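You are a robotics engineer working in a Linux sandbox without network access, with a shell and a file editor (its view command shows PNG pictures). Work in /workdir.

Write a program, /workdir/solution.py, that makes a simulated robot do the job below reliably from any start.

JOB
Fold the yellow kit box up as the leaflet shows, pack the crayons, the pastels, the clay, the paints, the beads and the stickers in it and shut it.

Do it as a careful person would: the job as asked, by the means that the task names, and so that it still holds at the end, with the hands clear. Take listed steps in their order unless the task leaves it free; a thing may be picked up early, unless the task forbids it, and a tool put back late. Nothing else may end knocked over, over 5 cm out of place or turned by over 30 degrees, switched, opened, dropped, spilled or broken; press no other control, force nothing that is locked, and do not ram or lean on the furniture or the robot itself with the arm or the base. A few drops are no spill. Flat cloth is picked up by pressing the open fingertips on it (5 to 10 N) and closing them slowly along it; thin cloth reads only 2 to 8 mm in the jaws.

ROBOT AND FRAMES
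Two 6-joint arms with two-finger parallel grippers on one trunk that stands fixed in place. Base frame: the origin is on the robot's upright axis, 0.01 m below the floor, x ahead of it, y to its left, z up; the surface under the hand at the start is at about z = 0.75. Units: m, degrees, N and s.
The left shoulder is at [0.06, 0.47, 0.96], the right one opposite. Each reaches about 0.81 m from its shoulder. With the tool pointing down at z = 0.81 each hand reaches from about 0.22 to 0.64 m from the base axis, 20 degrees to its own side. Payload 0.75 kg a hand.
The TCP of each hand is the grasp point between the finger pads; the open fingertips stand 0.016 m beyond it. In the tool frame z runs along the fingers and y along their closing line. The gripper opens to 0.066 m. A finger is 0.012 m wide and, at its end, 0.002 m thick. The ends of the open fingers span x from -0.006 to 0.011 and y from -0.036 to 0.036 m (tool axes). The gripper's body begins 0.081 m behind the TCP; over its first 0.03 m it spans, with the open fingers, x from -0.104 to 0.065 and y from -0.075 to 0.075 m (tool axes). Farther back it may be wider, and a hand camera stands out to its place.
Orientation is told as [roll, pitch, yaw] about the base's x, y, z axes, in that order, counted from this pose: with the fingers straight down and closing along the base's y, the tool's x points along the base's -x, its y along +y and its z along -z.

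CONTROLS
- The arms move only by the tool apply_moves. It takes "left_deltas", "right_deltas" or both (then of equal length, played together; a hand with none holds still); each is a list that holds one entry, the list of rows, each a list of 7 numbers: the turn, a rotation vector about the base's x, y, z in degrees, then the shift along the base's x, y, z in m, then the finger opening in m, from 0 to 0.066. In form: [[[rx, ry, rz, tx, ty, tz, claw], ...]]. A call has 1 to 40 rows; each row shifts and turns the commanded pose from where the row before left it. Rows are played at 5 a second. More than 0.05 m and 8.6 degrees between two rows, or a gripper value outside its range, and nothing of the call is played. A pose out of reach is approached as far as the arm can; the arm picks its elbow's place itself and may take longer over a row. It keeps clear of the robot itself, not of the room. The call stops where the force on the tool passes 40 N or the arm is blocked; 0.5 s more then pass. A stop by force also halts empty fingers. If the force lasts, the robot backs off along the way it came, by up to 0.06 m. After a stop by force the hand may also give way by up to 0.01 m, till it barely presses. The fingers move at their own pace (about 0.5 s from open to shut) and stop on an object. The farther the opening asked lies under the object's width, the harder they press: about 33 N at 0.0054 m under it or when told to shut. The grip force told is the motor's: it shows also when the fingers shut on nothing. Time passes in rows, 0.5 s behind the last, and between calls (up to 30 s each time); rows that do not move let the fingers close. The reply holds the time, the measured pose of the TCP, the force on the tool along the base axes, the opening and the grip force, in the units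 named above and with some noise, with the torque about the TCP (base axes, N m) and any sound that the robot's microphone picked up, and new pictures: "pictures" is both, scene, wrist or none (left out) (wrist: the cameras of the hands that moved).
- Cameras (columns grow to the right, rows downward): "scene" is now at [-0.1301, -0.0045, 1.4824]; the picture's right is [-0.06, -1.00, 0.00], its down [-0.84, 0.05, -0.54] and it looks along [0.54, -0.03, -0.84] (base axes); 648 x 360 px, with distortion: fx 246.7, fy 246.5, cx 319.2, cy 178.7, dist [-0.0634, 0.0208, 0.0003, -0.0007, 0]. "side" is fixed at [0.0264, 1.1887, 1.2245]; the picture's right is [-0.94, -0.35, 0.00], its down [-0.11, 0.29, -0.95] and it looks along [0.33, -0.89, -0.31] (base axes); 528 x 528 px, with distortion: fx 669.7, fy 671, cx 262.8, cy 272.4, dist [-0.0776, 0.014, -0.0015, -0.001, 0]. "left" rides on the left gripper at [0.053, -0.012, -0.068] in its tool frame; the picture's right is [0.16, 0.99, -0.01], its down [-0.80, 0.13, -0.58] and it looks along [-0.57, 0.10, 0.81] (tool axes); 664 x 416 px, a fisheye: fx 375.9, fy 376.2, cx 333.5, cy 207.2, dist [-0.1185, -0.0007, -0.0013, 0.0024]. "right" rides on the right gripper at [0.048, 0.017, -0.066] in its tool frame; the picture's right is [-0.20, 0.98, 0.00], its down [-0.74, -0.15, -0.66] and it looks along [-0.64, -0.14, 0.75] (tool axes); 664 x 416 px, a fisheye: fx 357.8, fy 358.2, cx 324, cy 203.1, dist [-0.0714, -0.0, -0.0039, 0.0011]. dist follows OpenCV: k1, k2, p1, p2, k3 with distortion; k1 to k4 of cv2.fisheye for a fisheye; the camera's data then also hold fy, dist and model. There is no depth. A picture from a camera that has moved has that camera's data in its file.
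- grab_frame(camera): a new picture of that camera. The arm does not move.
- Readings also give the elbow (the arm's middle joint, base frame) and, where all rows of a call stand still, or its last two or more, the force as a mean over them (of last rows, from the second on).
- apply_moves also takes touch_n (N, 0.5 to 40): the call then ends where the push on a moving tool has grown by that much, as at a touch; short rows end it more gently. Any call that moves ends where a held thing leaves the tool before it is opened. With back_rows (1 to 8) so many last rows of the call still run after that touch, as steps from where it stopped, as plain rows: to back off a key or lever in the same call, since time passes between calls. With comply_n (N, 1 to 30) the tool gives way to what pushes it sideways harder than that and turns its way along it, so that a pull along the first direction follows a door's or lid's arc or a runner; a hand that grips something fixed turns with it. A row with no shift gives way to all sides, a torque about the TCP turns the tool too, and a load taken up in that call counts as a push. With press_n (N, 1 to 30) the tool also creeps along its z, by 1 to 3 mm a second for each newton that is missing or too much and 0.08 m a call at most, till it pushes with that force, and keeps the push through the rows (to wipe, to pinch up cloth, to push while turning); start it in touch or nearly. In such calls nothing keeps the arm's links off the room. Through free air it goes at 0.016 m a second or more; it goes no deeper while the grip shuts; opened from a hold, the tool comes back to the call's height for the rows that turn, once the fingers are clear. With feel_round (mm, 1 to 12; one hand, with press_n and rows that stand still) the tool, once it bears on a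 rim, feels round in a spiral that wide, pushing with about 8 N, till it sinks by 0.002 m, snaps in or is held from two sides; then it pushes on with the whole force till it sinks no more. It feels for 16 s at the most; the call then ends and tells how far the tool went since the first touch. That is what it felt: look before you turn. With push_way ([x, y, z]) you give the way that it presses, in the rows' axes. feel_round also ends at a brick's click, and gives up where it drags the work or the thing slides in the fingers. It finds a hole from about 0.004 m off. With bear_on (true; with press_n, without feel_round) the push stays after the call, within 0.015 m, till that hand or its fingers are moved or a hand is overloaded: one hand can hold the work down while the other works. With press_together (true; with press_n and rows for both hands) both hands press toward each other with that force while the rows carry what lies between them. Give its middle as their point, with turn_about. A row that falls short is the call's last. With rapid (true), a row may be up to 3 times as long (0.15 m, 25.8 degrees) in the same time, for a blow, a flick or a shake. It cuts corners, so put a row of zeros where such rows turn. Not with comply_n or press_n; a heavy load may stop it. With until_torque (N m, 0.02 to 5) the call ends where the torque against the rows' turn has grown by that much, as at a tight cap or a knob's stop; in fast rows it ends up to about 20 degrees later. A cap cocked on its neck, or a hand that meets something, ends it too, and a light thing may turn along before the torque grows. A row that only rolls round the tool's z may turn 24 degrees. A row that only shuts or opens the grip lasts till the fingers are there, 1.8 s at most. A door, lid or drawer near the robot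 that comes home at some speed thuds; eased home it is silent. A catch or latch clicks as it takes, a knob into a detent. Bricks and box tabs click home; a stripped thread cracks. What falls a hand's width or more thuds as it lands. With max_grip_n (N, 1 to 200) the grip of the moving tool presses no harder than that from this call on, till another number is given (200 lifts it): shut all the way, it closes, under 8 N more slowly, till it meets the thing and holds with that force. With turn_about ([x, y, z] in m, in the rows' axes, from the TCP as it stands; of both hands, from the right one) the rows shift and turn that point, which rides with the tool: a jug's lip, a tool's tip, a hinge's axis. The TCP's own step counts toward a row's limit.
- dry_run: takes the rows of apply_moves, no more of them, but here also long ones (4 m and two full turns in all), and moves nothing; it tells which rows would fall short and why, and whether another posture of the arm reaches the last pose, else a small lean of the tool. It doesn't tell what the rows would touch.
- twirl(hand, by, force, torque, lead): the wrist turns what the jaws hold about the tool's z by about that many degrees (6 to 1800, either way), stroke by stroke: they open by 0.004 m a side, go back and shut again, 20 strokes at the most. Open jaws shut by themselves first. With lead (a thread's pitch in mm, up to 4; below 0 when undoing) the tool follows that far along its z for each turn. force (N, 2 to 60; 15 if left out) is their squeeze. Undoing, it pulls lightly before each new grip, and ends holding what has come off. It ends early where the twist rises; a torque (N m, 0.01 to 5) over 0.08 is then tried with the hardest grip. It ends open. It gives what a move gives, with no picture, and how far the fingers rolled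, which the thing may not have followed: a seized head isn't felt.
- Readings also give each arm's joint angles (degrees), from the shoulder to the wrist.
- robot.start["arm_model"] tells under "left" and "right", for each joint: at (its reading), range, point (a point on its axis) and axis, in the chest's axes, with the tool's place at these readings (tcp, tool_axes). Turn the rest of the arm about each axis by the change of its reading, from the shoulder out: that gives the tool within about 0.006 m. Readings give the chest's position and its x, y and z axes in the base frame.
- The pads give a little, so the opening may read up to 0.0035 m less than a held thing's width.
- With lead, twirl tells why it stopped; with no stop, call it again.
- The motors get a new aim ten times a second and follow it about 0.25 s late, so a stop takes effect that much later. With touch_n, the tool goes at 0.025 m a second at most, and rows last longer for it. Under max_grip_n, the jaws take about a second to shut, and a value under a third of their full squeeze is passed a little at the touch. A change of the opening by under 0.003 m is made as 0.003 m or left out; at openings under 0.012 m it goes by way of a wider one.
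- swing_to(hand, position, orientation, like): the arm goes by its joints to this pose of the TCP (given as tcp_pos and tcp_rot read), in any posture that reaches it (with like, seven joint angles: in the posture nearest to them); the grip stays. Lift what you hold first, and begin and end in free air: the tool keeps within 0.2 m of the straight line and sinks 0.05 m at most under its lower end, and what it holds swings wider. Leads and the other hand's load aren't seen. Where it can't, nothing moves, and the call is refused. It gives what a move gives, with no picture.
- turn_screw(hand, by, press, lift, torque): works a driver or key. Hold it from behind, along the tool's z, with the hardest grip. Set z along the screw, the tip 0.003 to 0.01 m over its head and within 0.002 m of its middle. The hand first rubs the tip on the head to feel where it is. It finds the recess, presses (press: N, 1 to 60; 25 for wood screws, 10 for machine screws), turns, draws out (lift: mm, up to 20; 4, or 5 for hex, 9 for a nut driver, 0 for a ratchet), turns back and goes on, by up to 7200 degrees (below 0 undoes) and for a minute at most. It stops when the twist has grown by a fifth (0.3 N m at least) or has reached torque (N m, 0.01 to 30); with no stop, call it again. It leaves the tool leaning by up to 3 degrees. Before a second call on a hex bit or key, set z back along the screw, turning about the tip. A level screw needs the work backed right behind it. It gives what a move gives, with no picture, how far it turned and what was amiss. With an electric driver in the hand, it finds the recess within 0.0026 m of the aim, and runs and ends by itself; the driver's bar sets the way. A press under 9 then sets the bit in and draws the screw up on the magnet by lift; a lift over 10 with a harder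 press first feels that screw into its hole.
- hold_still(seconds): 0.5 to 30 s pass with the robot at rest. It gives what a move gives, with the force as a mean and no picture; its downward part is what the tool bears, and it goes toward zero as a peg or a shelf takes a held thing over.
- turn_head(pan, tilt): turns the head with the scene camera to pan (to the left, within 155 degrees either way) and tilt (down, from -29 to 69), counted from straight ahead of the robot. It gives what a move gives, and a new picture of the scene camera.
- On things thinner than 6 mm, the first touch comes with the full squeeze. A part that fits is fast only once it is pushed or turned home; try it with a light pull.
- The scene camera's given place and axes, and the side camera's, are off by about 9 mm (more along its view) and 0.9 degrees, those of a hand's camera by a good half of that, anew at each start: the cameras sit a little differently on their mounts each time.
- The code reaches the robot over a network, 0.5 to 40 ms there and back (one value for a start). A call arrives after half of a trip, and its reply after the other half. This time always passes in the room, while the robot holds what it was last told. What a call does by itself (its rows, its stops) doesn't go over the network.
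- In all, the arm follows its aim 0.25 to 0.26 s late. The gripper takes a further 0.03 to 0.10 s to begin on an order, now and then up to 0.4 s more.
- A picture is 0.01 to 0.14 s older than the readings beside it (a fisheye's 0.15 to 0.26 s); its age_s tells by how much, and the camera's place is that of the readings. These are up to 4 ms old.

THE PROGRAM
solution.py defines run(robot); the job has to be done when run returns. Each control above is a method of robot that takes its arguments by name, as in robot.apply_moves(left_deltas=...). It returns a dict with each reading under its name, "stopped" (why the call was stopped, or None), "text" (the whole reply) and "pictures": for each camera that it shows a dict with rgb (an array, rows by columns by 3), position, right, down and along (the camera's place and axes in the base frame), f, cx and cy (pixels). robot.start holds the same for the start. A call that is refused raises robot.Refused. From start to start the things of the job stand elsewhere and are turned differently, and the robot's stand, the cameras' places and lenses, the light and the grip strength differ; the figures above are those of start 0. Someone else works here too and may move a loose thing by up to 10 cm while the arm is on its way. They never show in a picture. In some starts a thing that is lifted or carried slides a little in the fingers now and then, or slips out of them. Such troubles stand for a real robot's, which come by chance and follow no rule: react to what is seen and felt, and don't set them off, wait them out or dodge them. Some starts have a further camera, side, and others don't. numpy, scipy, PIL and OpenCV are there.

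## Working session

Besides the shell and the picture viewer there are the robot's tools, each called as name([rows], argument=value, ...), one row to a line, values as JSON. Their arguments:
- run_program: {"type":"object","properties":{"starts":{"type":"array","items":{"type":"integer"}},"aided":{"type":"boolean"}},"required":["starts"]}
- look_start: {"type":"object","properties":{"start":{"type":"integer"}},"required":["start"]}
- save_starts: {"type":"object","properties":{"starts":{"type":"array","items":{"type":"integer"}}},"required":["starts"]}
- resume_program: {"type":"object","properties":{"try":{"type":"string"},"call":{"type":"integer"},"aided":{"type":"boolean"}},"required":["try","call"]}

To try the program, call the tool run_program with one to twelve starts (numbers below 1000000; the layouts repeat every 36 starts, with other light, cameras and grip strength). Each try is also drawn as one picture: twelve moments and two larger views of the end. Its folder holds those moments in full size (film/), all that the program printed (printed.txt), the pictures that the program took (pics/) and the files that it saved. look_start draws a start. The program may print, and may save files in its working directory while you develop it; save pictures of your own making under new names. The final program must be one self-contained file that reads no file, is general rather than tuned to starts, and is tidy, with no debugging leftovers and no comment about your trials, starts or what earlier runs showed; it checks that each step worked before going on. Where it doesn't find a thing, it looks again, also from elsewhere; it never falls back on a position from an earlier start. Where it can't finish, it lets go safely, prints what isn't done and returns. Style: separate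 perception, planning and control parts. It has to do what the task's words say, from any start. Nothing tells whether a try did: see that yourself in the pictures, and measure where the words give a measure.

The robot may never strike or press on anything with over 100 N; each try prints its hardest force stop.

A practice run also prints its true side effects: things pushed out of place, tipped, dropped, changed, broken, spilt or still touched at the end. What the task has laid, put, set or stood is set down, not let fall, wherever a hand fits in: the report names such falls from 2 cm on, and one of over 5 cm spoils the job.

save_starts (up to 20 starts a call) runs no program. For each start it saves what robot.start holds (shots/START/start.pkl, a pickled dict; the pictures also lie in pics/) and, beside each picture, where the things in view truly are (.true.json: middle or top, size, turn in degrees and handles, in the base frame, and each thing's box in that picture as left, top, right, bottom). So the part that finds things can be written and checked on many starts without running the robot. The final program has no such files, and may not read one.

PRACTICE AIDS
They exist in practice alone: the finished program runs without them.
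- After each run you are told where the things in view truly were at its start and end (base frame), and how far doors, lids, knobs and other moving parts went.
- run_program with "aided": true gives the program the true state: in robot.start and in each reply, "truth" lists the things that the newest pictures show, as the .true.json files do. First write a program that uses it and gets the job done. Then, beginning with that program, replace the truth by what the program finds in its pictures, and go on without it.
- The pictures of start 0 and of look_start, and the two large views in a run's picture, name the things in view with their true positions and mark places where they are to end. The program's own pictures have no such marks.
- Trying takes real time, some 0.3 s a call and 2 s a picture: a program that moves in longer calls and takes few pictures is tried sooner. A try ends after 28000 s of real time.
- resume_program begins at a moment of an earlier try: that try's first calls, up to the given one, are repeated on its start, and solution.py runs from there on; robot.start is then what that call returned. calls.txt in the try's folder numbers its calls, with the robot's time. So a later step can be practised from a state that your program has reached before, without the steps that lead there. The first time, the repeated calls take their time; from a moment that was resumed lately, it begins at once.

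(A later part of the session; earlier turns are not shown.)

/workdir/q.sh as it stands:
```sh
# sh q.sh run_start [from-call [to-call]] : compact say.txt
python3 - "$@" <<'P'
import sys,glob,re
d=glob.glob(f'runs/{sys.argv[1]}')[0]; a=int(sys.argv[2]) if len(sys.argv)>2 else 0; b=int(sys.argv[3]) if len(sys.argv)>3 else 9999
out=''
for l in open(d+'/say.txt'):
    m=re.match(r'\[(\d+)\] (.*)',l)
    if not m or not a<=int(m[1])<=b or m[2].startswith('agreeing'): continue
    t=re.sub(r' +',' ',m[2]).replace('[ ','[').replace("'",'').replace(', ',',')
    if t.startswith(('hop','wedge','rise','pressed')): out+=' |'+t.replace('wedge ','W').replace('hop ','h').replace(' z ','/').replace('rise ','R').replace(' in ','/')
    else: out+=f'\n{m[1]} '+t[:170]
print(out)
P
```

run_program(starts=[41,32,22,2,50,56,66,48], aided=true)

```text
start 41: the program ran to its end; ended at 1579 s after 727 calls; force stops 6, the hardest at 44 N; side effects: none; picture: runs/066_start41/film.png
truly, at the start (base frame, m): yellow kit box middle [0.435, 0.031, 0.738], turned -161.0 degrees; crayons middle [0.486, -0.4, 0.747], turned 165.0 degrees; yellow kit box inside top [0.436, 0.029, 0.74], turned -161.0 degrees; pastels middle [0.714, 0.314, 0.747], turned 152.0 degrees; clay middle [0.489, 0.359, 0.748], turned -101.0 degrees; paints middle [0.321, 0.414, 0.746], turned -144.0 degrees; beads middle [0.636, -0.395, 0.747], turned -24.0 degrees; stickers middle [0.411, -0.359, 0.745], turned 71.0 degrees; yellow kit box right lid wing middle [0.405, -0.225, 0.738], turned to 0.0 degrees (shut 90.0, open 0.0); yellow kit box right front ear middle [0.282, 0.102, 0.738], turned to -0.0 degrees (shut 90.0, open 0.0); yellow kit box front wall middle [0.397, 0.141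, 0.738], turned to -0.0 degrees (shut 90.0, open 0.0); yellow kit box wall top middle [0.388, 0.168, 0.738], turned to -0.0 degrees (shut 90.0, open 0.0); yellow kit box right back ear middle [0.358, -0.119, 0.738], turned to 0.0 degrees (shut 90.0, open 0.0); yellow kit box inner wall middle [0.379, 0.194, 0.738], turned to 0.0 degrees (shut 90.0, open 0.0); yellow kit box lid middle [0.51, -0.185, 0.738], turned to 0.0 degrees (shut 90.0, open 0.0); yellow kit box right side middle [0.32, -0.009, 0.738], turned to 0.0 degrees (shut 90.0, open 0.0)
truly, at the end (base frame, m): yellow kit box middle [0.429, -0.007, 0.738], turned -178.0 degrees; crayons middle [0.47, 0.018, 0.75], turned 93.0 degrees; yellow kit box inside top [0.429, -0.009, 0.74], turned -178.0 degrees; pastels middle [0.381, -0.053, 0.75], turned 94.0 degrees; clay middle [0.421, 0.034, 0.751], turned -88.0 degrees; paints middle [0.374, 0.031, 0.749], turned 93.0 degrees; beads middle [0.482, -0.068, 0.75], turned -90.0 degrees; stickers middle [0.434, -0.065, 0.748], turned 91.0 degrees; yellow kit box lid middle [0.43, -0.017, 0.808], turned to 80.4 degrees (shut 90.0, open 0.0); yellow kit box lid flap middle [0.426, 0.072, 0.808], turned to 88.8 degrees (shut 90.0, open 0.0); yellow kit box left lid wing middle [0.518, -0.006, 0.79], turned to 100.3 degrees (shut 90.0, open 0.0); yellow kit box wall top middle [0.426, 0.081, 0.788], turned to 94.5 degrees (shut 90.0, open 0.0); yellow kit box right back ear middle [0.364, -0.098, 0.764], turned to 89.4 degrees (shut 90.0, open 0.0); yellow kit box back wall middle [0.433, -0.1, 0.764], turned to 86.3 degrees (shut 90.0, open 0.0); yellow kit box right lid wing middle [0.339, -0.013, 0.79], turned to 96.0 degrees (shut 90.0, open 0.0); yellow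 kit box left side middle [0.526, -0.003, 0.764], turned to 89.7 degrees (shut 90.0, open 0.0)
truly, parts that move: yellow kit box right lid wing turns from 90 (shut) to 0 (open) degrees: 0 at the start, 0 to 166 on the way, 96 at the end; yellow kit box right front ear turns from 90 (shut) to 0 (open) degrees: -0 at the start, -21 to 135.2 on the way, 89.6 at the end; yellow kit box front wall turns from 90 (shut) to 0 (open) degrees: -0 at the start, -0 to 90.7 on the way, 89.5 at the end; yellow kit box wall top turns from 90 (shut) to 0 (open) degrees: -0 at the start, -0 to 98.6 on the way, 94.5 at the end; yellow kit box right back ear turns from 90 (shut) to 0 (open) degrees: 0 at the start, -20.9 to 151.2 on the way, 89.4 at the end; yellow kit box inner wall turns from 90 (shut) to 0 (open) degrees: 0 at the start, 0 to 110.6 on the way, 84.6 at the end; yellow kit box lid turns from 90 (shut) to 0 (open) degrees: 0 at the start, 0 to 80.5 on the way, 80.4 at the end; yellow kit box right side turns from 90 (shut) to 0 (open) degrees: 0 at the start, 0 to 143.7 on the way, 89.4 at the end

start 32: the program ran to its end; ended at 622 s after 256 calls; force stops 0; side effects: none; picture: runs/066_start32/film.png
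truly, at the start (base frame, m): yellow kit box middle [0.478, 0.03, 0.732], turned 177.0 degrees; crayons middle [0.35, 0.398, 0.74], turned 39.0 degrees; yellow kit box inside top [0.478, 0.028, 0.734], turned 177.0 degrees; pastels middle [0.494, -0.466, 0.74], turned 153.0 degrees; clay middle [0.713, 0.405, 0.741], turned 106.0 degrees; paints middle [0.497, -0.379, 0.74], turned -147.0 degrees; beads middle [0.528, 0.394, 0.741], turned -86.0 degrees; stickers middle [0.371, -0.44, 0.739], turned 82.0 degrees; yellow kit box right back ear middle [0.35, -0.079, 0.732], turned to 0.0 degrees (shut 90.0, open 0.0); yellow kit box right lid wing middle [0.353, -0.195, 0.732], turned to 0.0 degrees (shut 90.0, open 0.0); yellow kit box back wall middle [0.471, -0.087, 0.732], turned to -0.0 degrees (shut 90.0, open 0.0); yellow kit box right side middle [0.356, 0.037, 0.732], turned to 0.0 degrees (shut 90.0, open 0.0); yellow kit box lid middle [0.464, -0.198, 0.732], turned to 0.0 degrees (shut 90.0, open 0.0); yellow kit box right front ear middle [0.363, 0.154, 0.732], turned to -0.0 degrees (shut 90.0, open 0.0); yellow kit box lid flap middle [0.458, -0.305, 0.732], turned to 0.0 degrees (shut 90.0, open 0.0); yellow kit box front wall middle [0.485, 0.146, 0.732], turned to -0.0 degrees (shut 90.0, open 0.0)
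truly, at the end (base frame, m): yellow kit box middle [0.402, 0.041, 0.733], turned -172.0 degrees; crayons middle [0.35, 0.398, 0.74], turned 39.0 degrees; yellow kit box inside top [0.402, 0.04, 0.734], turned -172.0 degrees; pastels middle [0.494, -0.466, 0.74], turned 153.0 degrees; clay middle [0.713, 0.405, 0.741], turned 106.0 degrees; paints middle [0.497, -0.379, 0.74], turned -147.0 degrees; beads middle [0.528, 0.394, 0.741], turned -86.0 degrees; stickers middle [0.371, -0.44, 0.739], turned 82.0 degrees; yellow kit box right front ear middle [0.317, 0.123, 0.762], turned to 79.7 degrees (shut 90.0, open 0.0); yellow kit box inner wall middle [0.38, 0.188, 0.772], turned to 3.0 degrees (shut 90.0, open 0.0); yellow kit box left back ear middle [0.524, -0.058, 0.756], turned to -12.7 degrees (shut 90.0, open 0.0); yellow kit box wall top middle [0.381, 0.181, 0.745], turned to 61.8 degrees (shut 90.0, open 0.0); yellow kit box right side middle [0.302, 0.027, 0.757], turned to 79.9 degrees (shut 90.0, open 0.0); yellow kit box left side middle [0.502, 0.056, 0.757], turned to 80.2 degrees (shut 90.0, open 0.0); yellow kit box front wall middle [0.385, 0.156, 0.737], turned to 11.0 degrees (shut 90.0, open 0.0); yellow kit box back wall middle [0.419, -0.074, 0.732], turned to -0.0 degrees (shut 90.0, open 0.0)
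truly, parts that move: yellow kit box right back ear turns from 90 (shut) to 0 (open) degrees: 0 at the start, -27.2 to 0 on the way, -11.6 at the end; yellow kit box right lid wing turns from 90 (shut) to 0 (open) degrees: 0 at the start, 0 to 0 on the way, 0 at the end; yellow kit box back wall turns from 90 (shut) to 0 (open) degrees: -0 at the start, -0 to 0.1 on the way, -0 at the end; yellow kit box right side turns from 90 (shut) to 0 (open) degrees: 0 at the start, 0 to 146 on the way, 79.9 at the end; yellow kit box lid turns from 90 (shut) to 0 (open) degrees: 0 at the start, 0 to 0 on the way, -0 at the end; yellow kit box right front ear turns from 90 (shut) to 0 (open) degrees: -0 at the start, -27.3 to 138.5 on the way, 79.7 at the end; yellow kit box lid flap turns from 90 (shut) to 0 (open) degrees: 0 at the start, 0 to 0 on the way, 0 at the end; yellow kit box front wall turns from 90 (shut) to 0 (open) degrees: -0 at the start, -0 to 39.4 on the way, 11 at the end

start 22: the program ran to its end; ended at 1065 s after 458 calls; force stops 1, the hardest at 50 N; side effects: none; picture: runs/066_start22/film.png
truly, at the start (base frame, m): yellow kit box middle [0.364, 0.208, 0.736], turned -179.0 degrees; crayons middle [0.417, 0.517, 0.743], turned 122.0 degrees; yellow kit box inside top [0.364, 0.207, 0.738], turned -179.0 degrees; pastels middle [0.438, -0.211, 0.744], turned 129.0 degrees; clay middle [0.269, 0.457, 0.745], turned 68.0 degrees; paints middle [0.242, 0.55, 0.744], turned 112.0 degrees; beads middle [0.388, -0.304, 0.745], turned -6.0 degrees; stickers middle [0.543, -0.378, 0.743], turned 26.0 degrees; yellow kit box front wall middle [0.363, 0.325, 0.736], turned to -0.0 degrees (shut 90.0, open 0.0); yellow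 kit box wall top middle [0.363, 0.353, 0.736], turned to -0.0 degrees (shut 90.0, open 0.0); yellow kit box inner wall middle [0.362, 0.381, 0.736], turned to 0.0 degrees (shut 90.0, open 0.0); yellow kit box left front ear middle [0.484, 0.327, 0.736], turned to -0.0 degrees (shut 90.0, open 0.0); yellow kit box right lid wing middle [0.256, -0.025, 0.736], turned to 0.0 degrees (shut 90.0, open 0.0); yellow kit box lid middle [0.367, -0.02, 0.736], turned to 0.0 degrees (shut 90.0, open 0.0); yellow kit box left side middle [0.486, 0.21, 0.736], turned to 0.0 degrees (shut 90.0, open 0.0); yellow kit box right front ear middle [0.241, 0.324, 0.736], turned to -0.0 degrees (shut 90.0, open 0.0)
truly, at the end (base frame, m): yellow kit box middle [0.388, 0.17, 0.736], turned -172.0 degrees; crayons middle [0.417, 0.517, 0.743], turned 122.0 degrees; yellow kit box inside top [0.389, 0.168, 0.738], turned -172.0 degrees; pastels middle [0.495, -0.228, 0.744], turned 120.0 degrees; clay middle [0.269, 0.457, 0.745], turned 68.0 degrees; paints middle [0.242, 0.55, 0.744], turned 112.0 degrees; beads middle [0.388, -0.304, 0.745], turned -6.0 degrees; stickers middle [0.543, -0.378, 0.743], turned 26.0 degrees; yellow kit box wall top middle [0.376, 0.257, 0.787], turned to 82.2 degrees (shut 90.0, open 0.0); yellow kit box left lid wing middle [0.508, -0.047, 0.756], turned to 101.8 degrees (shut 90.0, open 0.0); yellow kit box lid flap middle [0.435, -0.154, 0.753], turned to 51.7 degrees (shut 90.0, open 0.0); yellow kit box inner wall middle [0.376, 0.254, 0.763], turned to 96.9 degrees (shut 90.0, open 0.0); yellow kit box lid middle [0.421, -0.056, 0.736], turned to 0.0 degrees (shut 90.0, open 0.0); yellow kit box front wall middle [0.375, 0.261, 0.762], turned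 to 89.5 degrees (shut 90.0, open 0.0); yellow kit box left side middle [0.484, 0.183, 0.762], turned to 89.7 degrees (shut 90.0, open 0.0); yellow kit box left front ear middle [0.443, 0.267, 0.762], turned to 89.6 degrees (shut 90.0, open 0.0)
truly, parts that move: yellow kit box front wall turns from 90 (shut) to 0 (open) degrees: -0 at the start, -0 to 90.5 on the way, 89.5 at the end; yellow kit box wall top turns from 90 (shut) to 0 (open) degrees: -0 at the start, -0 to 98.8 on the way, 82.2 at the end; yellow kit box inner wall turns from 90 (shut) to 0 (open) degrees: 0 at the start, 0 to 99 on the way, 96.9 at the end; yellow kit box left front ear turns from 90 (shut) to 0 (open) degrees: -0 at the start, -26.6 to 132.5 on the way, 89.6 at the end; yellow kit box right lid wing turns from 90 (shut) to 0 (open) degrees: 0 at the start, 0 to 17.1 on the way, 1.7 at the end; yellow kit box lid turns from 90 (shut) to 0 (open) degrees: 0 at the start, -0.1 to 0.1 on the way, 0 at the end; yellow kit box left side turns from 90 (shut) to 0 (open) degrees: 0 at the start, 0 to 145.8 on the way, 89.7 at the end; yellow kit box right front ear turns from 90 (shut) to 0 (open) degrees: -0 at the start, -56.9 to 136.5 on the way, 89.6 at the end

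start 2: the program ran to its end; ended at 1412 s after 580 calls; force stops 0; side effects: none; picture: runs/066_start2/film.png
truly, at the start (base frame, m): yellow kit box middle [0.41, 0.113, 0.738], turned -176.0 degrees; crayons middle [0.263, 0.439, 0.745], turned -94.0 degrees; yellow kit box inside top [0.41, 0.112, 0.739], turned -176.0 degrees; pastels middle [0.6, -0.34, 0.746], turned 26.0 degrees; clay middle [0.386, -0.341, 0.747], turned -25.0 degrees; paints middle [0.466, -0.4, 0.746], turned 159.0 degrees; beads middle [0.695, 0.271, 0.748], turned 13.0 degrees; stickers middle [0.306, 0.334, 0.744], turned 11.0 degrees; yellow kit box front wall middle [0.401, 0.23, 0.738], turned to -0.0 degrees (shut 90.0, open 0.0); yellow kit box wall top middle [0.399, 0.258, 0.738], turned to -0.0 degrees (shut 90.0, open 0.0); yellow kit box inner wall middle [0.397, 0.286, 0.738], turned to 0.0 degrees (shut 90.0, open 0.0); yellow kit box right front ear middle [0.28, 0.221, 0.738], turned to -0.0 degrees (shut 90.0, open 0.0); yellow kit box right lid wing middle [0.316, -0.126, 0.738], turned to 0.0 degrees (shut 90.0, open 0.0); yellow kit box right side middle [0.288, 0.104, 0.738], turned to 0.0 degrees (shut 90.0, open 0.0); yellow kit box lid middle [0.427, -0.114, 0.738], turned to 0.0 degrees (shut 90.0, open 0.0); yellow kit box left front ear middle [0.522, 0.239, 0.738], turned to -0.0 degrees (shut 90.0, open 0.0)
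truly, at the end (base frame, m): yellow kit box middle [0.4, 0.049, 0.738], turned 175.0 degrees; crayons middle [0.205, 0.442, 0.745], turned -92.0 degrees; yellow kit box inside top [0.4, 0.047, 0.74], turned 175.0 degrees; pastels middle [0.6, -0.34, 0.746], turned 26.0 degrees; clay middle [0.386, -0.341, 0.747], turned -25.0 degrees; paints middle [0.466, -0.4, 0.746], turned 159.0 degrees; beads middle [0.695, 0.271, 0.748], turned 13.0 degrees; stickers middle [0.306, 0.334, 0.744], turned 11.0 degrees; yellow kit box wall top middle [0.407, 0.137, 0.789], turned to 81.4 degrees (shut 90.0, open 0.0); yellow kit box right front ear middle [0.34, 0.143, 0.763], turned to 89.6 degrees (shut 90.0, open 0.0); yellow kit box front wall middle [0.408, 0.14, 0.763], turned to 89.5 degrees (shut 90.0, open 0.0); yellow kit box inner wall middle [0.407, 0.133, 0.764], turned to 97.7 degrees (shut 90.0, open 0.0); yellow kit box left front ear middle [0.474, 0.131, 0.763], turned to 89.6 degrees (shut 90.0, open 0.0); yellow kit box right side middle [0.303, 0.057, 0.763], turned to 89.4 degrees (shut 90.0, open 0.0); yellow kit box left side middle [0.496, 0.041, 0.763], turned to 89.9 degrees (shut 90.0, open 0.0); yellow kit box right back ear middle [0.324, -0.032, 0.763], turned to 92.1 degrees (shut 90.0, open 0.0)
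truly, parts that move: yellow kit box front wall turns from 90 (shut) to 0 (open) degrees: -0 at the start, -0 to 90 on the way, 89.5 at the end; yellow kit box wall top turns from 90 (shut) to 0 (open) degrees: -0 at the start, -0 to 97.9 on the way, 81.4 at the end; yellow kit box inner wall turns from 90 (shut) to 0 (open) degrees: 0 at the start, 0 to 109.3 on the way, 97.7 at the end; yellow kit box right front ear turns from 90 (shut) to 0 (open) degrees: -0 at the start, -28.9 to 136.2 on the way, 89.6 at the end; yellow kit box right lid wing turns from 90 (shut) to 0 (open) degrees: 0 at the start, 0 to 172 on the way, 101.5 at the end; yellow kit box right side turns from 90 (shut) to 0 (open) degrees: 0 at the start, 0 to 147.1 on the way, 89.4 at the end; yellow kit box lid turns from 90 (shut) to 0 (open) degrees: 0 at the start, 0 to 0.9 on the way, 0 at the end; yellow kit box left front ear turns from 90 (shut) to 0 (open) degrees: -0 at the start, -52.4 to 133.6 on the way, 89.6 at the end

start 50: the program ran to its end; ended at 1350 s after 614 calls; force stops 1, the hardest at 40 N; side effects: none; picture: runs/066_start50/film.png
truly, at the start (base frame, m): yellow kit box middle [0.443, 0.137, 0.734], turned 178.0 degrees; crayons middle [0.318, 0.474, 0.741], turned -138.0 degrees; yellow kit box inside top [0.443, 0.135, 0.736], turned 178.0 degrees; pastels middle [0.654, -0.35, 0.742], turned 104.0 degrees; clay middle [0.455, 0.42, 0.743], turned -113.0 degrees; paints middle [0.438, -0.362, 0.742], turned -131.0 degrees; beads middle [0.631, -0.115, 0.743], turned -78.0 degrees; stickers middle [0.552, 0.46, 0.741], turned -88.0 degrees; yellow kit box right lid wing middle [0.326, -0.092, 0.734], turned to 0.0 degrees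 (shut 90.0, open 0.0); yellow kit box right back ear middle [0.319, 0.024, 0.734], turned to 0.0 degrees (shut 90.0, open 0.0); yellow kit box inner wall middle [0.448, 0.31, 0.734], turned to 0.0 degrees (shut 90.0, open 0.0); yellow kit box wall top middle [0.447, 0.282, 0.734], turned to -0.0 degrees (shut 90.0, open 0.0); yellow kit box front wall middle [0.446, 0.253, 0.734], turned to -0.0 degrees (shut 90.0, open 0.0); yellow kit box lid middle [0.437, -0.092, 0.734], turned to 0.0 degrees (shut 90.0, open 0.0); yellow kit box right front ear middle [0.325, 0.257, 0.734], turned to -0.0 degrees (shut 90.0, open 0.0); yellow kit box back wall middle [0.44, 0.02, 0.734], turned to -0.0 degrees (shut 90.0, open 0.0)
truly, at the end (base frame, m): yellow kit box middle [0.377, 0.022, 0.734], turned -176.0 degrees; crayons middle [0.421, 0.056, 0.744], turned -86.0 degrees; yellow kit box inside top [0.377, 0.02, 0.736], turned -176.0 degrees; pastels middle [0.72, -0.334, 0.742], turned 103.0 degrees; clay middle [0.364, 0.065, 0.746], turned 94.0 degrees; paints middle [0.438, -0.362, 0.742], turned -131.0 degrees; beads middle [0.631, -0.115, 0.743], turned -78.0 degrees; stickers middle [0.382, -0.03, 0.744], turned 94.0 degrees; yellow kit box left lid wing middle [0.48, -0.204, 0.753], turned to 101.8 degrees (shut 90.0, open 0.0); yellow kit box lid flap middle [0.398, -0.305, 0.75], turned to 50.9 degrees (shut 90.0, open 0.0); yellow kit box lid middle [0.392, -0.206, 0.734], turned to -0.0 degrees (shut 90.0, open 0.0); yellow kit box left back ear middle [0.452, -0.065, 0.759], turned to 84.1 degrees (shut 90.0, open 0.0); yellow kit box wall top middle [0.372, 0.11, 0.785], turned to 80.8 degrees (shut 90.0, open 0.0); yellow kit box left front ear middle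 [0.439, 0.114, 0.759], turned to 89.6 degrees (shut 90.0, open 0.0); yellow kit box right lid wing middle [0.304, -0.215, 0.753], turned to 101.7 degrees (shut 90.0, open 0.0); yellow kit box back wall middle [0.385, -0.095, 0.734], turned to 0.0 degrees (shut 90.0, open 0.0)
truly, parts that move: yellow kit box right lid wing turns from 90 (shut) to 0 (open) degrees: 0 at the start, 0 to 172 on the way, 101.7 at the end; yellow kit box right back ear turns from 90 (shut) to 0 (open) degrees: 0 at the start, -25.7 to 151.1 on the way, 88.9 at the end; yellow kit box inner wall turns from 90 (shut) to 0 (open) degrees: 0 at the start, 0 to 109.3 on the way, 98.3 at the end; yellow kit box wall top turns from 90 (shut) to 0 (open) degrees: -0 at the start, -0 to 97.9 on the way, 80.8 at the end; yellow kit box front wall turns from 90 (shut) to 0 (open) degrees: -0 at the start, -0 to 90.4 on the way, 89.5 at the end; yellow kit box lid turns from 90 (shut) to 0 (open) degrees: 0 at the start, 0 to 0.6 on the way, -0 at the end; yellow kit box right front ear turns from 90 (shut) to 0 (open) degrees: -0 at the start, -10.2 to 134.7 on the way, 89.6 at the end; yellow kit box back wall turns from 90 (shut) to 0 (open) degrees: -0 at the start, -0.4 to 0.4 on the way, 0 at the end

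start 56: the program ran to its end; ended at 1139 s after 503 calls; force stops 0; side effects: none; picture: runs/066_start56/film.png
truly, at the start (base frame, m): yellow kit box middle [0.361, -0.043, 0.739], turned 153.0 degrees; crayons middle [0.273, 0.444, 0.746], turned 61.0 degrees; yellow kit box inside top [0.36, -0.044, 0.74], turned 153.0 degrees; pastels middle [0.626, -0.38, 0.747], turned -55.0 degrees; clay middle [0.513, 0.419, 0.749], turned 107.0 degrees; paints middle [0.651, -0.174, 0.746], turned -61.0 degrees; beads middle [0.41, -0.449, 0.748], turned -64.0 degrees; stickers middle [0.273, 0.293, 0.745], turned 165.0 degrees; yellow kit box left back ear middle [0.415, -0.202, 0.739], turned to 0.0 degrees (shut 90.0, open 0.0); yellow kit box back wall middle [0.307, -0.146, 0.739], turned to -0.0 degrees (shut 90.0, open 0.0); yellow kit box left side middle [0.469, -0.098, 0.739], turned to 0.0 degrees (shut 90.0, open 0.0); yellow kit box left lid wing middle [0.354, -0.3, 0.739], turned to 0.0 degrees (shut 90.0, open 0.0); yellow kit box lid middle [0.256, -0.246, 0.739], turned to -0.0 degrees (shut 90.0, open 0.0); yellow kit box right front ear middle [0.306, 0.118, 0.739], turned to -0.0 degrees (shut 90.0, open 0.0); yellow kit box right back ear middle [0.199, -0.09, 0.739], turned to 0.0 degrees (shut 90.0, open 0.0); yellow kit box right lid wing middle [0.155, -0.197, 0.739], turned to 0.0 degrees (shut 90.0, open 0.0)
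truly, at the end (base frame, m): yellow kit box middle [0.373, 0.149, 0.739], turned -166.0 degrees; crayons middle [0.273, 0.444, 0.746], turned 61.0 degrees; yellow kit box inside top [0.373, 0.148, 0.74], turned -166.0 degrees; pastels middle [0.626, -0.38, 0.747], turned -55.0 degrees; clay middle [0.513, 0.419, 0.749], turned 107.0 degrees; paints middle [0.651, -0.174, 0.746], turned -61.0 degrees; beads middle [0.41, -0.449, 0.748], turned -64.0 degrees; stickers middle [0.273, 0.293, 0.745], turned 165.0 degrees; yellow kit box wall top middle [0.351, 0.235, 0.789], turned to 79.8 degrees (shut 90.0, open 0.0); yellow kit box inner wall middle [0.352, 0.231, 0.765], turned to 99.2 degrees (shut 90.0, open 0.0); yellow kit box front wall middle [0.35, 0.238, 0.764], turned to 89.5 degrees (shut 90.0, open 0.0); yellow kit box lid flap middle [0.454, -0.169, 0.754], turned to 47.9 degrees (shut 90.0, open 0.0); yellow kit box left side middle [0.467, 0.173, 0.764], turned to 88.7 degrees (shut 90.0, open 0.0); yellow kit box left front ear middle [0.417, 0.252, 0.764], turned to 89.6 degrees (shut 90.0, open 0.0); yellow kit box right side middle [0.279, 0.125, 0.764], turned to 89.4 degrees (shut 90.0, open 0.0); yellow kit box right front ear middle [0.286, 0.218, 0.764], turned to 89.6 degrees (shut 90.0, open 0.0)
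truly, parts that move: yellow kit box left back ear turns from 90 (shut) to 0 (open) degrees: 0 at the start, -27.9 to 150.2 on the way, 88.3 at the end; yellow kit box back wall turns from 90 (shut) to 0 (open) degrees: -0 at the start, -0.4 to 0.1 on the way, -0 at the end; yellow kit box left side turns from 90 (shut) to 0 (open) degrees: 0 at the start, 0 to 146.8 on the way, 88.7 at the end; yellow kit box left lid wing turns from 90 (shut) to 0 (open) degrees: 0 at the start, 0 to 170.2 on the way, 100.5 at the end; yellow kit box lid turns from 90 (shut) to 0 (open) degrees: -0 at the start, -0 to 0.2 on the way, 0 at the end; yellow kit box right front ear turns from 90 (shut) to 0 (open) degrees: -0 at the start, -28.8 to 132.5 on the way, 89.6 at the end; yellow kit box right back ear turns from 90 (shut) to 0 (open) degrees: 0 at the start, -28.7 to 152.8 on the way, 89.5 at the end; yellow kit box right lid wing turns from 90 (shut) to 0 (open) degrees: 0 at the start, 0 to 5.2 on the way, 0.4 at the end

start 66: the program ran to its end; ended at 556 s after 227 calls; force stops 0; side effects: none; picture: runs/066_start66/film.png
truly, at the start (base frame, m): yellow kit box middle [0.473, 0.088, 0.748], turned -170.0 degrees; crayons middle [0.378, 0.382, 0.755], turned -69.0 degrees; yellow kit box inside top [0.473, 0.086, 0.75], turned -170.0 degrees; pastels middle [0.466, -0.408, 0.756], turned 69.0 degrees; clay middle [0.536, 0.455, 0.757], turned 29.0 degrees; paints middle [0.654, 0.439, 0.756], turned -143.0 degrees; beads middle [0.416, -0.33, 0.757], turned 87.0 degrees; stickers middle [0.355, -0.273, 0.754], turned -157.0 degrees; yellow kit box right front ear middle [0.333, 0.183, 0.748], turned to -0.0 degrees (shut 90.0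, open 0.0); yellow kit box wall top middle [0.448, 0.231, 0.748], turned to -0.0 degrees (shut 90.0, open 0.0); yellow kit box inner wall middle [0.443, 0.259, 0.748], turned to 0.0 degrees (shut 90.0, open 0.0); yellow kit box front wall middle [0.453, 0.203, 0.748], turned to -0.0 degrees (shut 90.0, open 0.0); yellow kit box right back ear middle [0.373, -0.047, 0.748], turned to 0.0 degrees (shut 90.0, open 0.0); yellow kit box right side middle [0.353, 0.067, 0.748], turned to 0.0 degrees (shut 90.0, open 0.0); yellow kit box right lid wing middle [0.403, -0.159, 0.748], turned to 0.0 degrees (shut 90.0, open 0.0); yellow kit box left front ear middle [0.572, 0.225, 0.748], turned to -0.0 degrees (shut 90.0, open 0.0)
truly, at the end (base frame, m): yellow kit box middle [0.426, 0.057, 0.748], turned -148.0 degrees; crayons middle [0.378, 0.382, 0.755], turned -69.0 degrees; yellow kit box inside top [0.427, 0.055, 0.75], turned -148.0 degrees; pastels middle [0.466, -0.408, 0.756], turned 69.0 degrees; clay middle [0.536, 0.455, 0.757], turned 29.0 degrees; paints middle [0.654, 0.439, 0.756], turned -143.0 degrees; beads middle [0.416, -0.33, 0.757], turned 87.0 degrees; stickers middle [0.355, -0.273, 0.754], turned -157.0 degrees; yellow kit box right front ear middle [0.314, 0.098, 0.778], turned to 78.4 degrees (shut 90.0, open 0.0); yellow kit box inner wall middle [0.347, 0.183, 0.788], turned to 2.1 degrees (shut 90.0, open 0.0); yellow kit box wall top middle [0.35, 0.177, 0.761], turned to 62.6 degrees (shut 90.0, open 0.0); yellow kit box right back ear middle [0.398, -0.097, 0.772], turned to -8.9 degrees (shut 90.0, open 0.0); yellow kit box front wall middle [0.364, 0.155, 0.753], turned to 10.6 degrees (shut 90.0, open 0.0); yellow kit box right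 side middle [0.34, 0.003, 0.773], turned to 80.0 degrees (shut 90.0, open 0.0); yellow kit box left front ear middle [0.437, 0.176, 0.778], turned to 76.7 degrees (shut 90.0, open 0.0); yellow kit box left side middle [0.511, 0.11, 0.773], turned to 80.0 degrees (shut 90.0, open 0.0)
truly, parts that move: yellow kit box right front ear turns from 90 (shut) to 0 (open) degrees: -0 at the start, -23.4 to 134.2 on the way, 78.4 at the end; yellow kit box wall top turns from 90 (shut) to 0 (open) degrees: -0 at the start, -0 to 99.9 on the way, 62.6 at the end; yellow kit box inner wall turns from 90 (shut) to 0 (open) degrees: 0 at the start, 0 to 13.5 on the way, 2.1 at the end; yellow kit box front wall turns from 90 (shut) to 0 (open) degrees: -0 at the start, -0 to 37.9 on the way, 10.6 at the end; yellow kit box right back ear turns from 90 (shut) to 0 (open) degrees: 0 at the start, -23.4 to 0 on the way, -8.9 at the end; yellow kit box right side turns from 90 (shut) to 0 (open) degrees: 0 at the start, 0 to 144.6 on the way, 80 at the end; yellow kit box right lid wing turns from 90 (shut) to 0 (open) degrees: 0 at the start, 0 to 0.1 on the way, 0.1 at the end; yellow kit box left front ear turns from 90 (shut) to 0 (open) degrees: -0 at the start, -32.4 to 133.6 on the way, 76.7 at the end

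start 48: the program ran to its end; ended at 1627 s after 712 calls; force stops 1, the hardest at 40 N; side effects: none; picture: runs/066_start48/film.png
truly, at the start (base frame, m): yellow kit box middle [0.443, 0.044, 0.739], turned 171.0 degrees; crayons middle [0.303, 0.372, 0.747], turned 78.0 degrees; yellow kit box inside top [0.443, 0.042, 0.741], turned 171.0 degrees; pastels middle [0.462, 0.303, 0.747], turned -24.0 degrees; clay middle [0.266, -0.545, 0.748], turned 92.0 degrees; paints middle [0.363, -0.366, 0.747], turned -114.0 degrees; beads middle [0.53, -0.42, 0.749], turned -46.0 degrees; stickers middle [0.644, 0.317, 0.745], turned -132.0 degrees; yellow kit box right side middle [0.323, 0.064, 0.739], turned to 0.0 degrees (shut 90.0, open 0.0); yellow kit box right front ear middle [0.342, 0.18, 0.739], turned to -0.0 degrees (shut 90.0, open 0.0); yellow kit box right lid wing middle [0.295, -0.166, 0.739], turned to 0.0 degrees (shut 90.0, open 0.0); yellow kit box right back ear middle [0.304, -0.051, 0.739], turned to 0.0 degrees (shut 90.0, open 0.0); yellow kit box lid middle [0.405, -0.181, 0.739], turned to 0.0 degrees (shut 90.0, open 0.0); yellow kit box front wall middle [0.462, 0.159, 0.739], turned to -0.0 degrees (shut 90.0, open 0.0); yellow kit box back wall middle [0.424, -0.071, 0.739], turned to -0.0 degrees (shut 90.0, open 0.0); yellow kit box wall top middle [0.467, 0.187, 0.739], turned to -0.0 degrees (shut 90.0, open 0.0)
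truly, at the end (base frame, m): yellow kit box middle [0.342, 0.028, 0.739], turned -170.0 degrees; crayons middle [0.383, 0.062, 0.75], turned -79.0 degrees; yellow kit box inside top [0.342, 0.026, 0.741], turned -170.0 degrees; pastels middle [0.295, -0.021, 0.75], turned -81.0 degrees; clay middle [0.328, 0.061, 0.751], turned 100.0 degrees; paints middle [0.28, 0.055, 0.75], turned -80.0 degrees; beads middle [0.407, -0.02, 0.752], turned 99.0 degrees; stickers middle [0.356, -0.025, 0.748], turned 100.0 degrees; yellow kit box lid middle [0.343, 0.021, 0.787], turned to 94.0 degrees (shut 90.0, open 0.0); yellow kit box wall top middle [0.326, 0.115, 0.79], turned to 81.3 degrees (shut 90.0, open 0.0); yellow kit box right lid wing middle [0.254, 0.008, 0.767], turned to 96.3 degrees (shut 90.0, open 0.0); yellow kit box right side middle [0.247, 0.011, 0.765], turned to 89.5 degrees (shut 90.0, open 0.0); yellow kit box right back ear middle [0.29, -0.071, 0.765], turned to 89.7 degrees (shut 90.0, open 0.0); yellow kit box right front ear middle [0.26, 0.103, 0.765], turned to 89.6 degrees (shut 90.0, open 0.0); yellow kit box inner wall middle [0.327, 0.111, 0.766], turned to 97.8 degrees (shut 90.0, open 0.0); yellow kit box lid flap middle [0.328, 0.107, 0.764], turned to 85.7 degrees (shut 90.0, open 0.0)
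truly, parts that move: yellow kit box right side turns from 90 (shut) to 0 (open) degrees: 0 at the start, 0 to 146.7 on the way, 89.5 at the end; yellow kit box right front ear turns from 90 (shut) to 0 (open) degrees: -0 at the start, -27.9 to 132.2 on the way, 89.6 at the end; yellow kit box right lid wing turns from 90 (shut) to 0 (open) degrees: 0 at the start, 0 to 166.5 on the way, 96.3 at the end; yellow kit box right back ear turns from 90 (shut) to 0 (open) degrees: 0 at the start, -27.9 to 156 on the way, 89.7 at the end; yellow kit box lid turns from 90 (shut) to 0 (open) degrees: 0 at the start, -1.9 to 94 on the way, 94 at the end; yellow kit box front wall turns from 90 (shut) to 0 (open) degrees: -0 at the start, -0 to 91.2 on the way, 89.5 at the end; yellow kit box back wall turns from 90 (shut) to 0 (open) degrees: -0 at the start, -0.3 to 90.5 on the way, 87.6 at the end; yellow kit box wall top turns from 90 (shut) to 0 (open) degrees: -0 at the start, -0 to 96.6 on the way, 81.3 at the end
```

```bash
cd /workdir; sh q.sh 066_start32 150 200 | cut -c1-180; echo; sh q.sh 066_start22 330 | cut -c1-260; echo; sh q.sh 066_start56 330 | cut -c1-260;  grep -h -A12 "plan front_rai" runs/066*/say.txt | grep -E "seen|nip TRUE" | sed 's/[lr]fe=[0-9.]* //g; s/[lr]s=[0-9.]* //g' | cut -c1-70 | paste - - | head -12
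```

```text
152 seen err 1.6 2.3 -0.3
152 plan ear_foldi l 0.06 [right front ear,0,-80,-1] r 0.11 [-0.04,0.17,15,0,0]
171 seen err 2.0 0.0 -0.6 rfe=82/80
171 == mark e t 389.8
171 plan front_rai l 1.43 [0,0,1,15] r 0.37 [0.0,0.04,28,25,180] |h-0.9/0.0 |W-0.4/0.7 |R6.6/-0.2 |h-2.3/0.6 |W0.4/1.1
192 nip l at [0.3 -136. 6.7] miss [0.3 -2.4 -2.5] push [0.5 2.2 -6.1] F [9 -17 16] w 21
193 nip TRUE iw=6.3 lfe=76.7 rbe=-11.6 rfe=79.8 rs=79.9 wt=95.7

 |h0.9/-0.5 |W4.3/1.5 |R3.9/4.5 |h-0.2/-0.0 |W1.8/0.7 |h-2.8/-1.0 |W3.5/2.5
357 seen err 1.2 1.1 0.1 llw=105/nan
357 plan dragging l 0.05 [left side,-0.05,0,1]
368 seen err 1.2 0.2 0.1
368 plan flap_fold r 0.15 [right lid wing,0.025,10,-1,20] l 0.38 [0.0,0.17,28,-25,180] |h-2.6/0.1 |W0.1/0.7 |R2.4/0.3 |h-3.1/-1.1 |h-2.1/-2.0 |W0.1/-0.3 |h-1.5/-0.3 |W5.7/1.5
406 seen err 1.1 -0.2 0.0 lf=45/52 rlw=62/nan
406 plan flap_fold r 0.13 [right lid wing,0.05,0,-1,20] l 0.38 [0.0,0.17,28,-25,180]
424 seen err 1.4 -0.6 0.1 lf=45/52 rlw=62/nan
424 plan flap_fold r 0.13 [right lid wing,0.05,0,-1,20] l 0.38 [0.0,0.17,28,-25,180]
441 seen err 1.1 -0.5 0.2 lf=44/52 rlw=62/nan
441 plan flap_fold r 0.13 [right lid wing,0.05,0,-1,20] l 0.38 [0.0,0.17,28,-25,180]
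458 seen err 1.6 -0.6 0.2 lf=43/52 rlw=62/nan
458 Traceback run:2441 experiment:2499 fold_box:2342 work_off:2278 Failure(the right lid wing does not stay folded)

 |h0.1/0.4 |W1.0/1.9 |R4.4/1.5 |h-0.1/0.8 |W0.7/0.7 |h1.2/0.1 |W3.5/2.4
355 seen err -0.2 1.7 0.2 llw=104/100
355 plan dragging l 0.06 [right side,0.05,0,-1]
367 seen err 0.8 0.7 0.4 lbe=96/88
367 plan flap_fold r 0.16 [right lid wing,0.025,10,-1,20] l 0.40 [0.0,0.17,28,-25,180] |h-1.8/-1.0 |W0.9/0.7 |R3.9/1.1 |h-1.6/-0.6 |W0.2/0.6 |h-3.1/-0.6 |h-2.4/-1.7 |W1.6/0.9
405 seen err 1.5 0.7 0.2 lf=41/48 rlw=-5/nan
405 plan flap_fold r 0.17 [right lid wing,0.025,10,-1,20] l 0.40 [0.0,0.17,28,-25,180] |h-3.0/-0.9 |h-2.2/-1.9 |W1.3/0.6 |R3.2/1.1 |h-3.4/-0.9 |h-3.2/-1.8 |h-3.9/-2.9 |W0.7/0.7 |h-3.7/-0.2 |h-2.9/-1.7 |W3.1/0.9
447 seen err 1.7 0.7 0.4 lf=39/48 rlw=-5/nan
447 plan flap_fold r 0.17 [right lid wing,0.025,10,-1,20] l 0.39 [0.0,0.17,28,-25,180] |h-2.8/-0.7 |W3.8/1.2 |R2.6/4.2 |h-0.4/-1.0 |W0.2/0.4 |h-3.4/-0.0 |h-2.1/-1.0 |W4.9/0.7
484 seen err 1.7 1.9 0.2 lf=39/48 rlw=65/nan
484 plan flap_fold r 0.17 [right lid wing,0.025,10,-1,20] l 0.40 [0.0,0.17,28,-25,180]
503 seen err 1.8 2.0 0.2 lf=40/48 rlw=65/nan
503 Traceback run:2441 experiment:2499 fold_box:2342 work_off:2278 Failure(the right lid wing does not stay folded)
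[171] nip TRUE iw=7.2 rbe=-12.9 wt=97.9	[182] seen err 1.6 -0.9 -0.4 fw=35/34 wt=54/56 iw=4/2
[172] nip TRUE iw=11.3 lbe=-10.8 wt=90.5	[183] seen err 2.0 -0.6 -0.1 fw=36/35 wt=51/52 iw=3/2 rbe=-12/-30
[193] nip TRUE iw=6.3 rbe=-11.6 wt=95.7	[204] seen err 1.5 4.0 -0.1 fw=13/11 wt=57/62 iw=2/3
[222] seen err 1.2 4.7 -0.1 fw=12/11 wt=57/62 iw=2/3 lfe=71/77	[239] seen err 1.1 5.4 -0.1 fw=12/11 wt=56/62 iw=2/3 lfe=70/77
[256] seen err 1.0 5.2 -0.1 fw=12/11 wt=56/62 iw=3/3 lfe=69/77	[159] nip TRUE iw=11.0 rbe=-7.6 wt=94.1
[170] seen err -0.9 0.1 0.3 fw=35/35 wt=53/53 iw=3/3	[172] nip TRUE iw=10.8 wt=92.9
[183] seen err 1.0 1.7 -0.1 fw=35/36 wt=53/54 iw=3/2	[203] nip TRUE iw=11.3 wt=93.6
[214] seen err 1.4 0.8 -0.1 fw=33/33 wt=52/54 iw=3/2	[172] nip TRUE iw=9.6 wt=93.4
[183] seen err 0.7 0.5 -0.0 fw=34/34 wt=52/54 iw=3/2	[169] nip TRUE iw=5.5 rbe=-8.9 wt=99.7
[180] seen err -0.1 -1.7 0.3 fw=11/11 wt=63/63 iw=2/2 rfe=87/78	[196] seen err 0.5 0.9 0.3 fw=12/11 wt=61/63 iw=2/2 rfe=87/78
[212] seen err 0.0 -0.4 0.2 fw=11/10 wt=62/63 iw=2/2 rfe=87/78	[227] seen err -0.3 -0.1 0.3 fw=11/11 wt=62/63 iw=2/2 rfe=87/78
```

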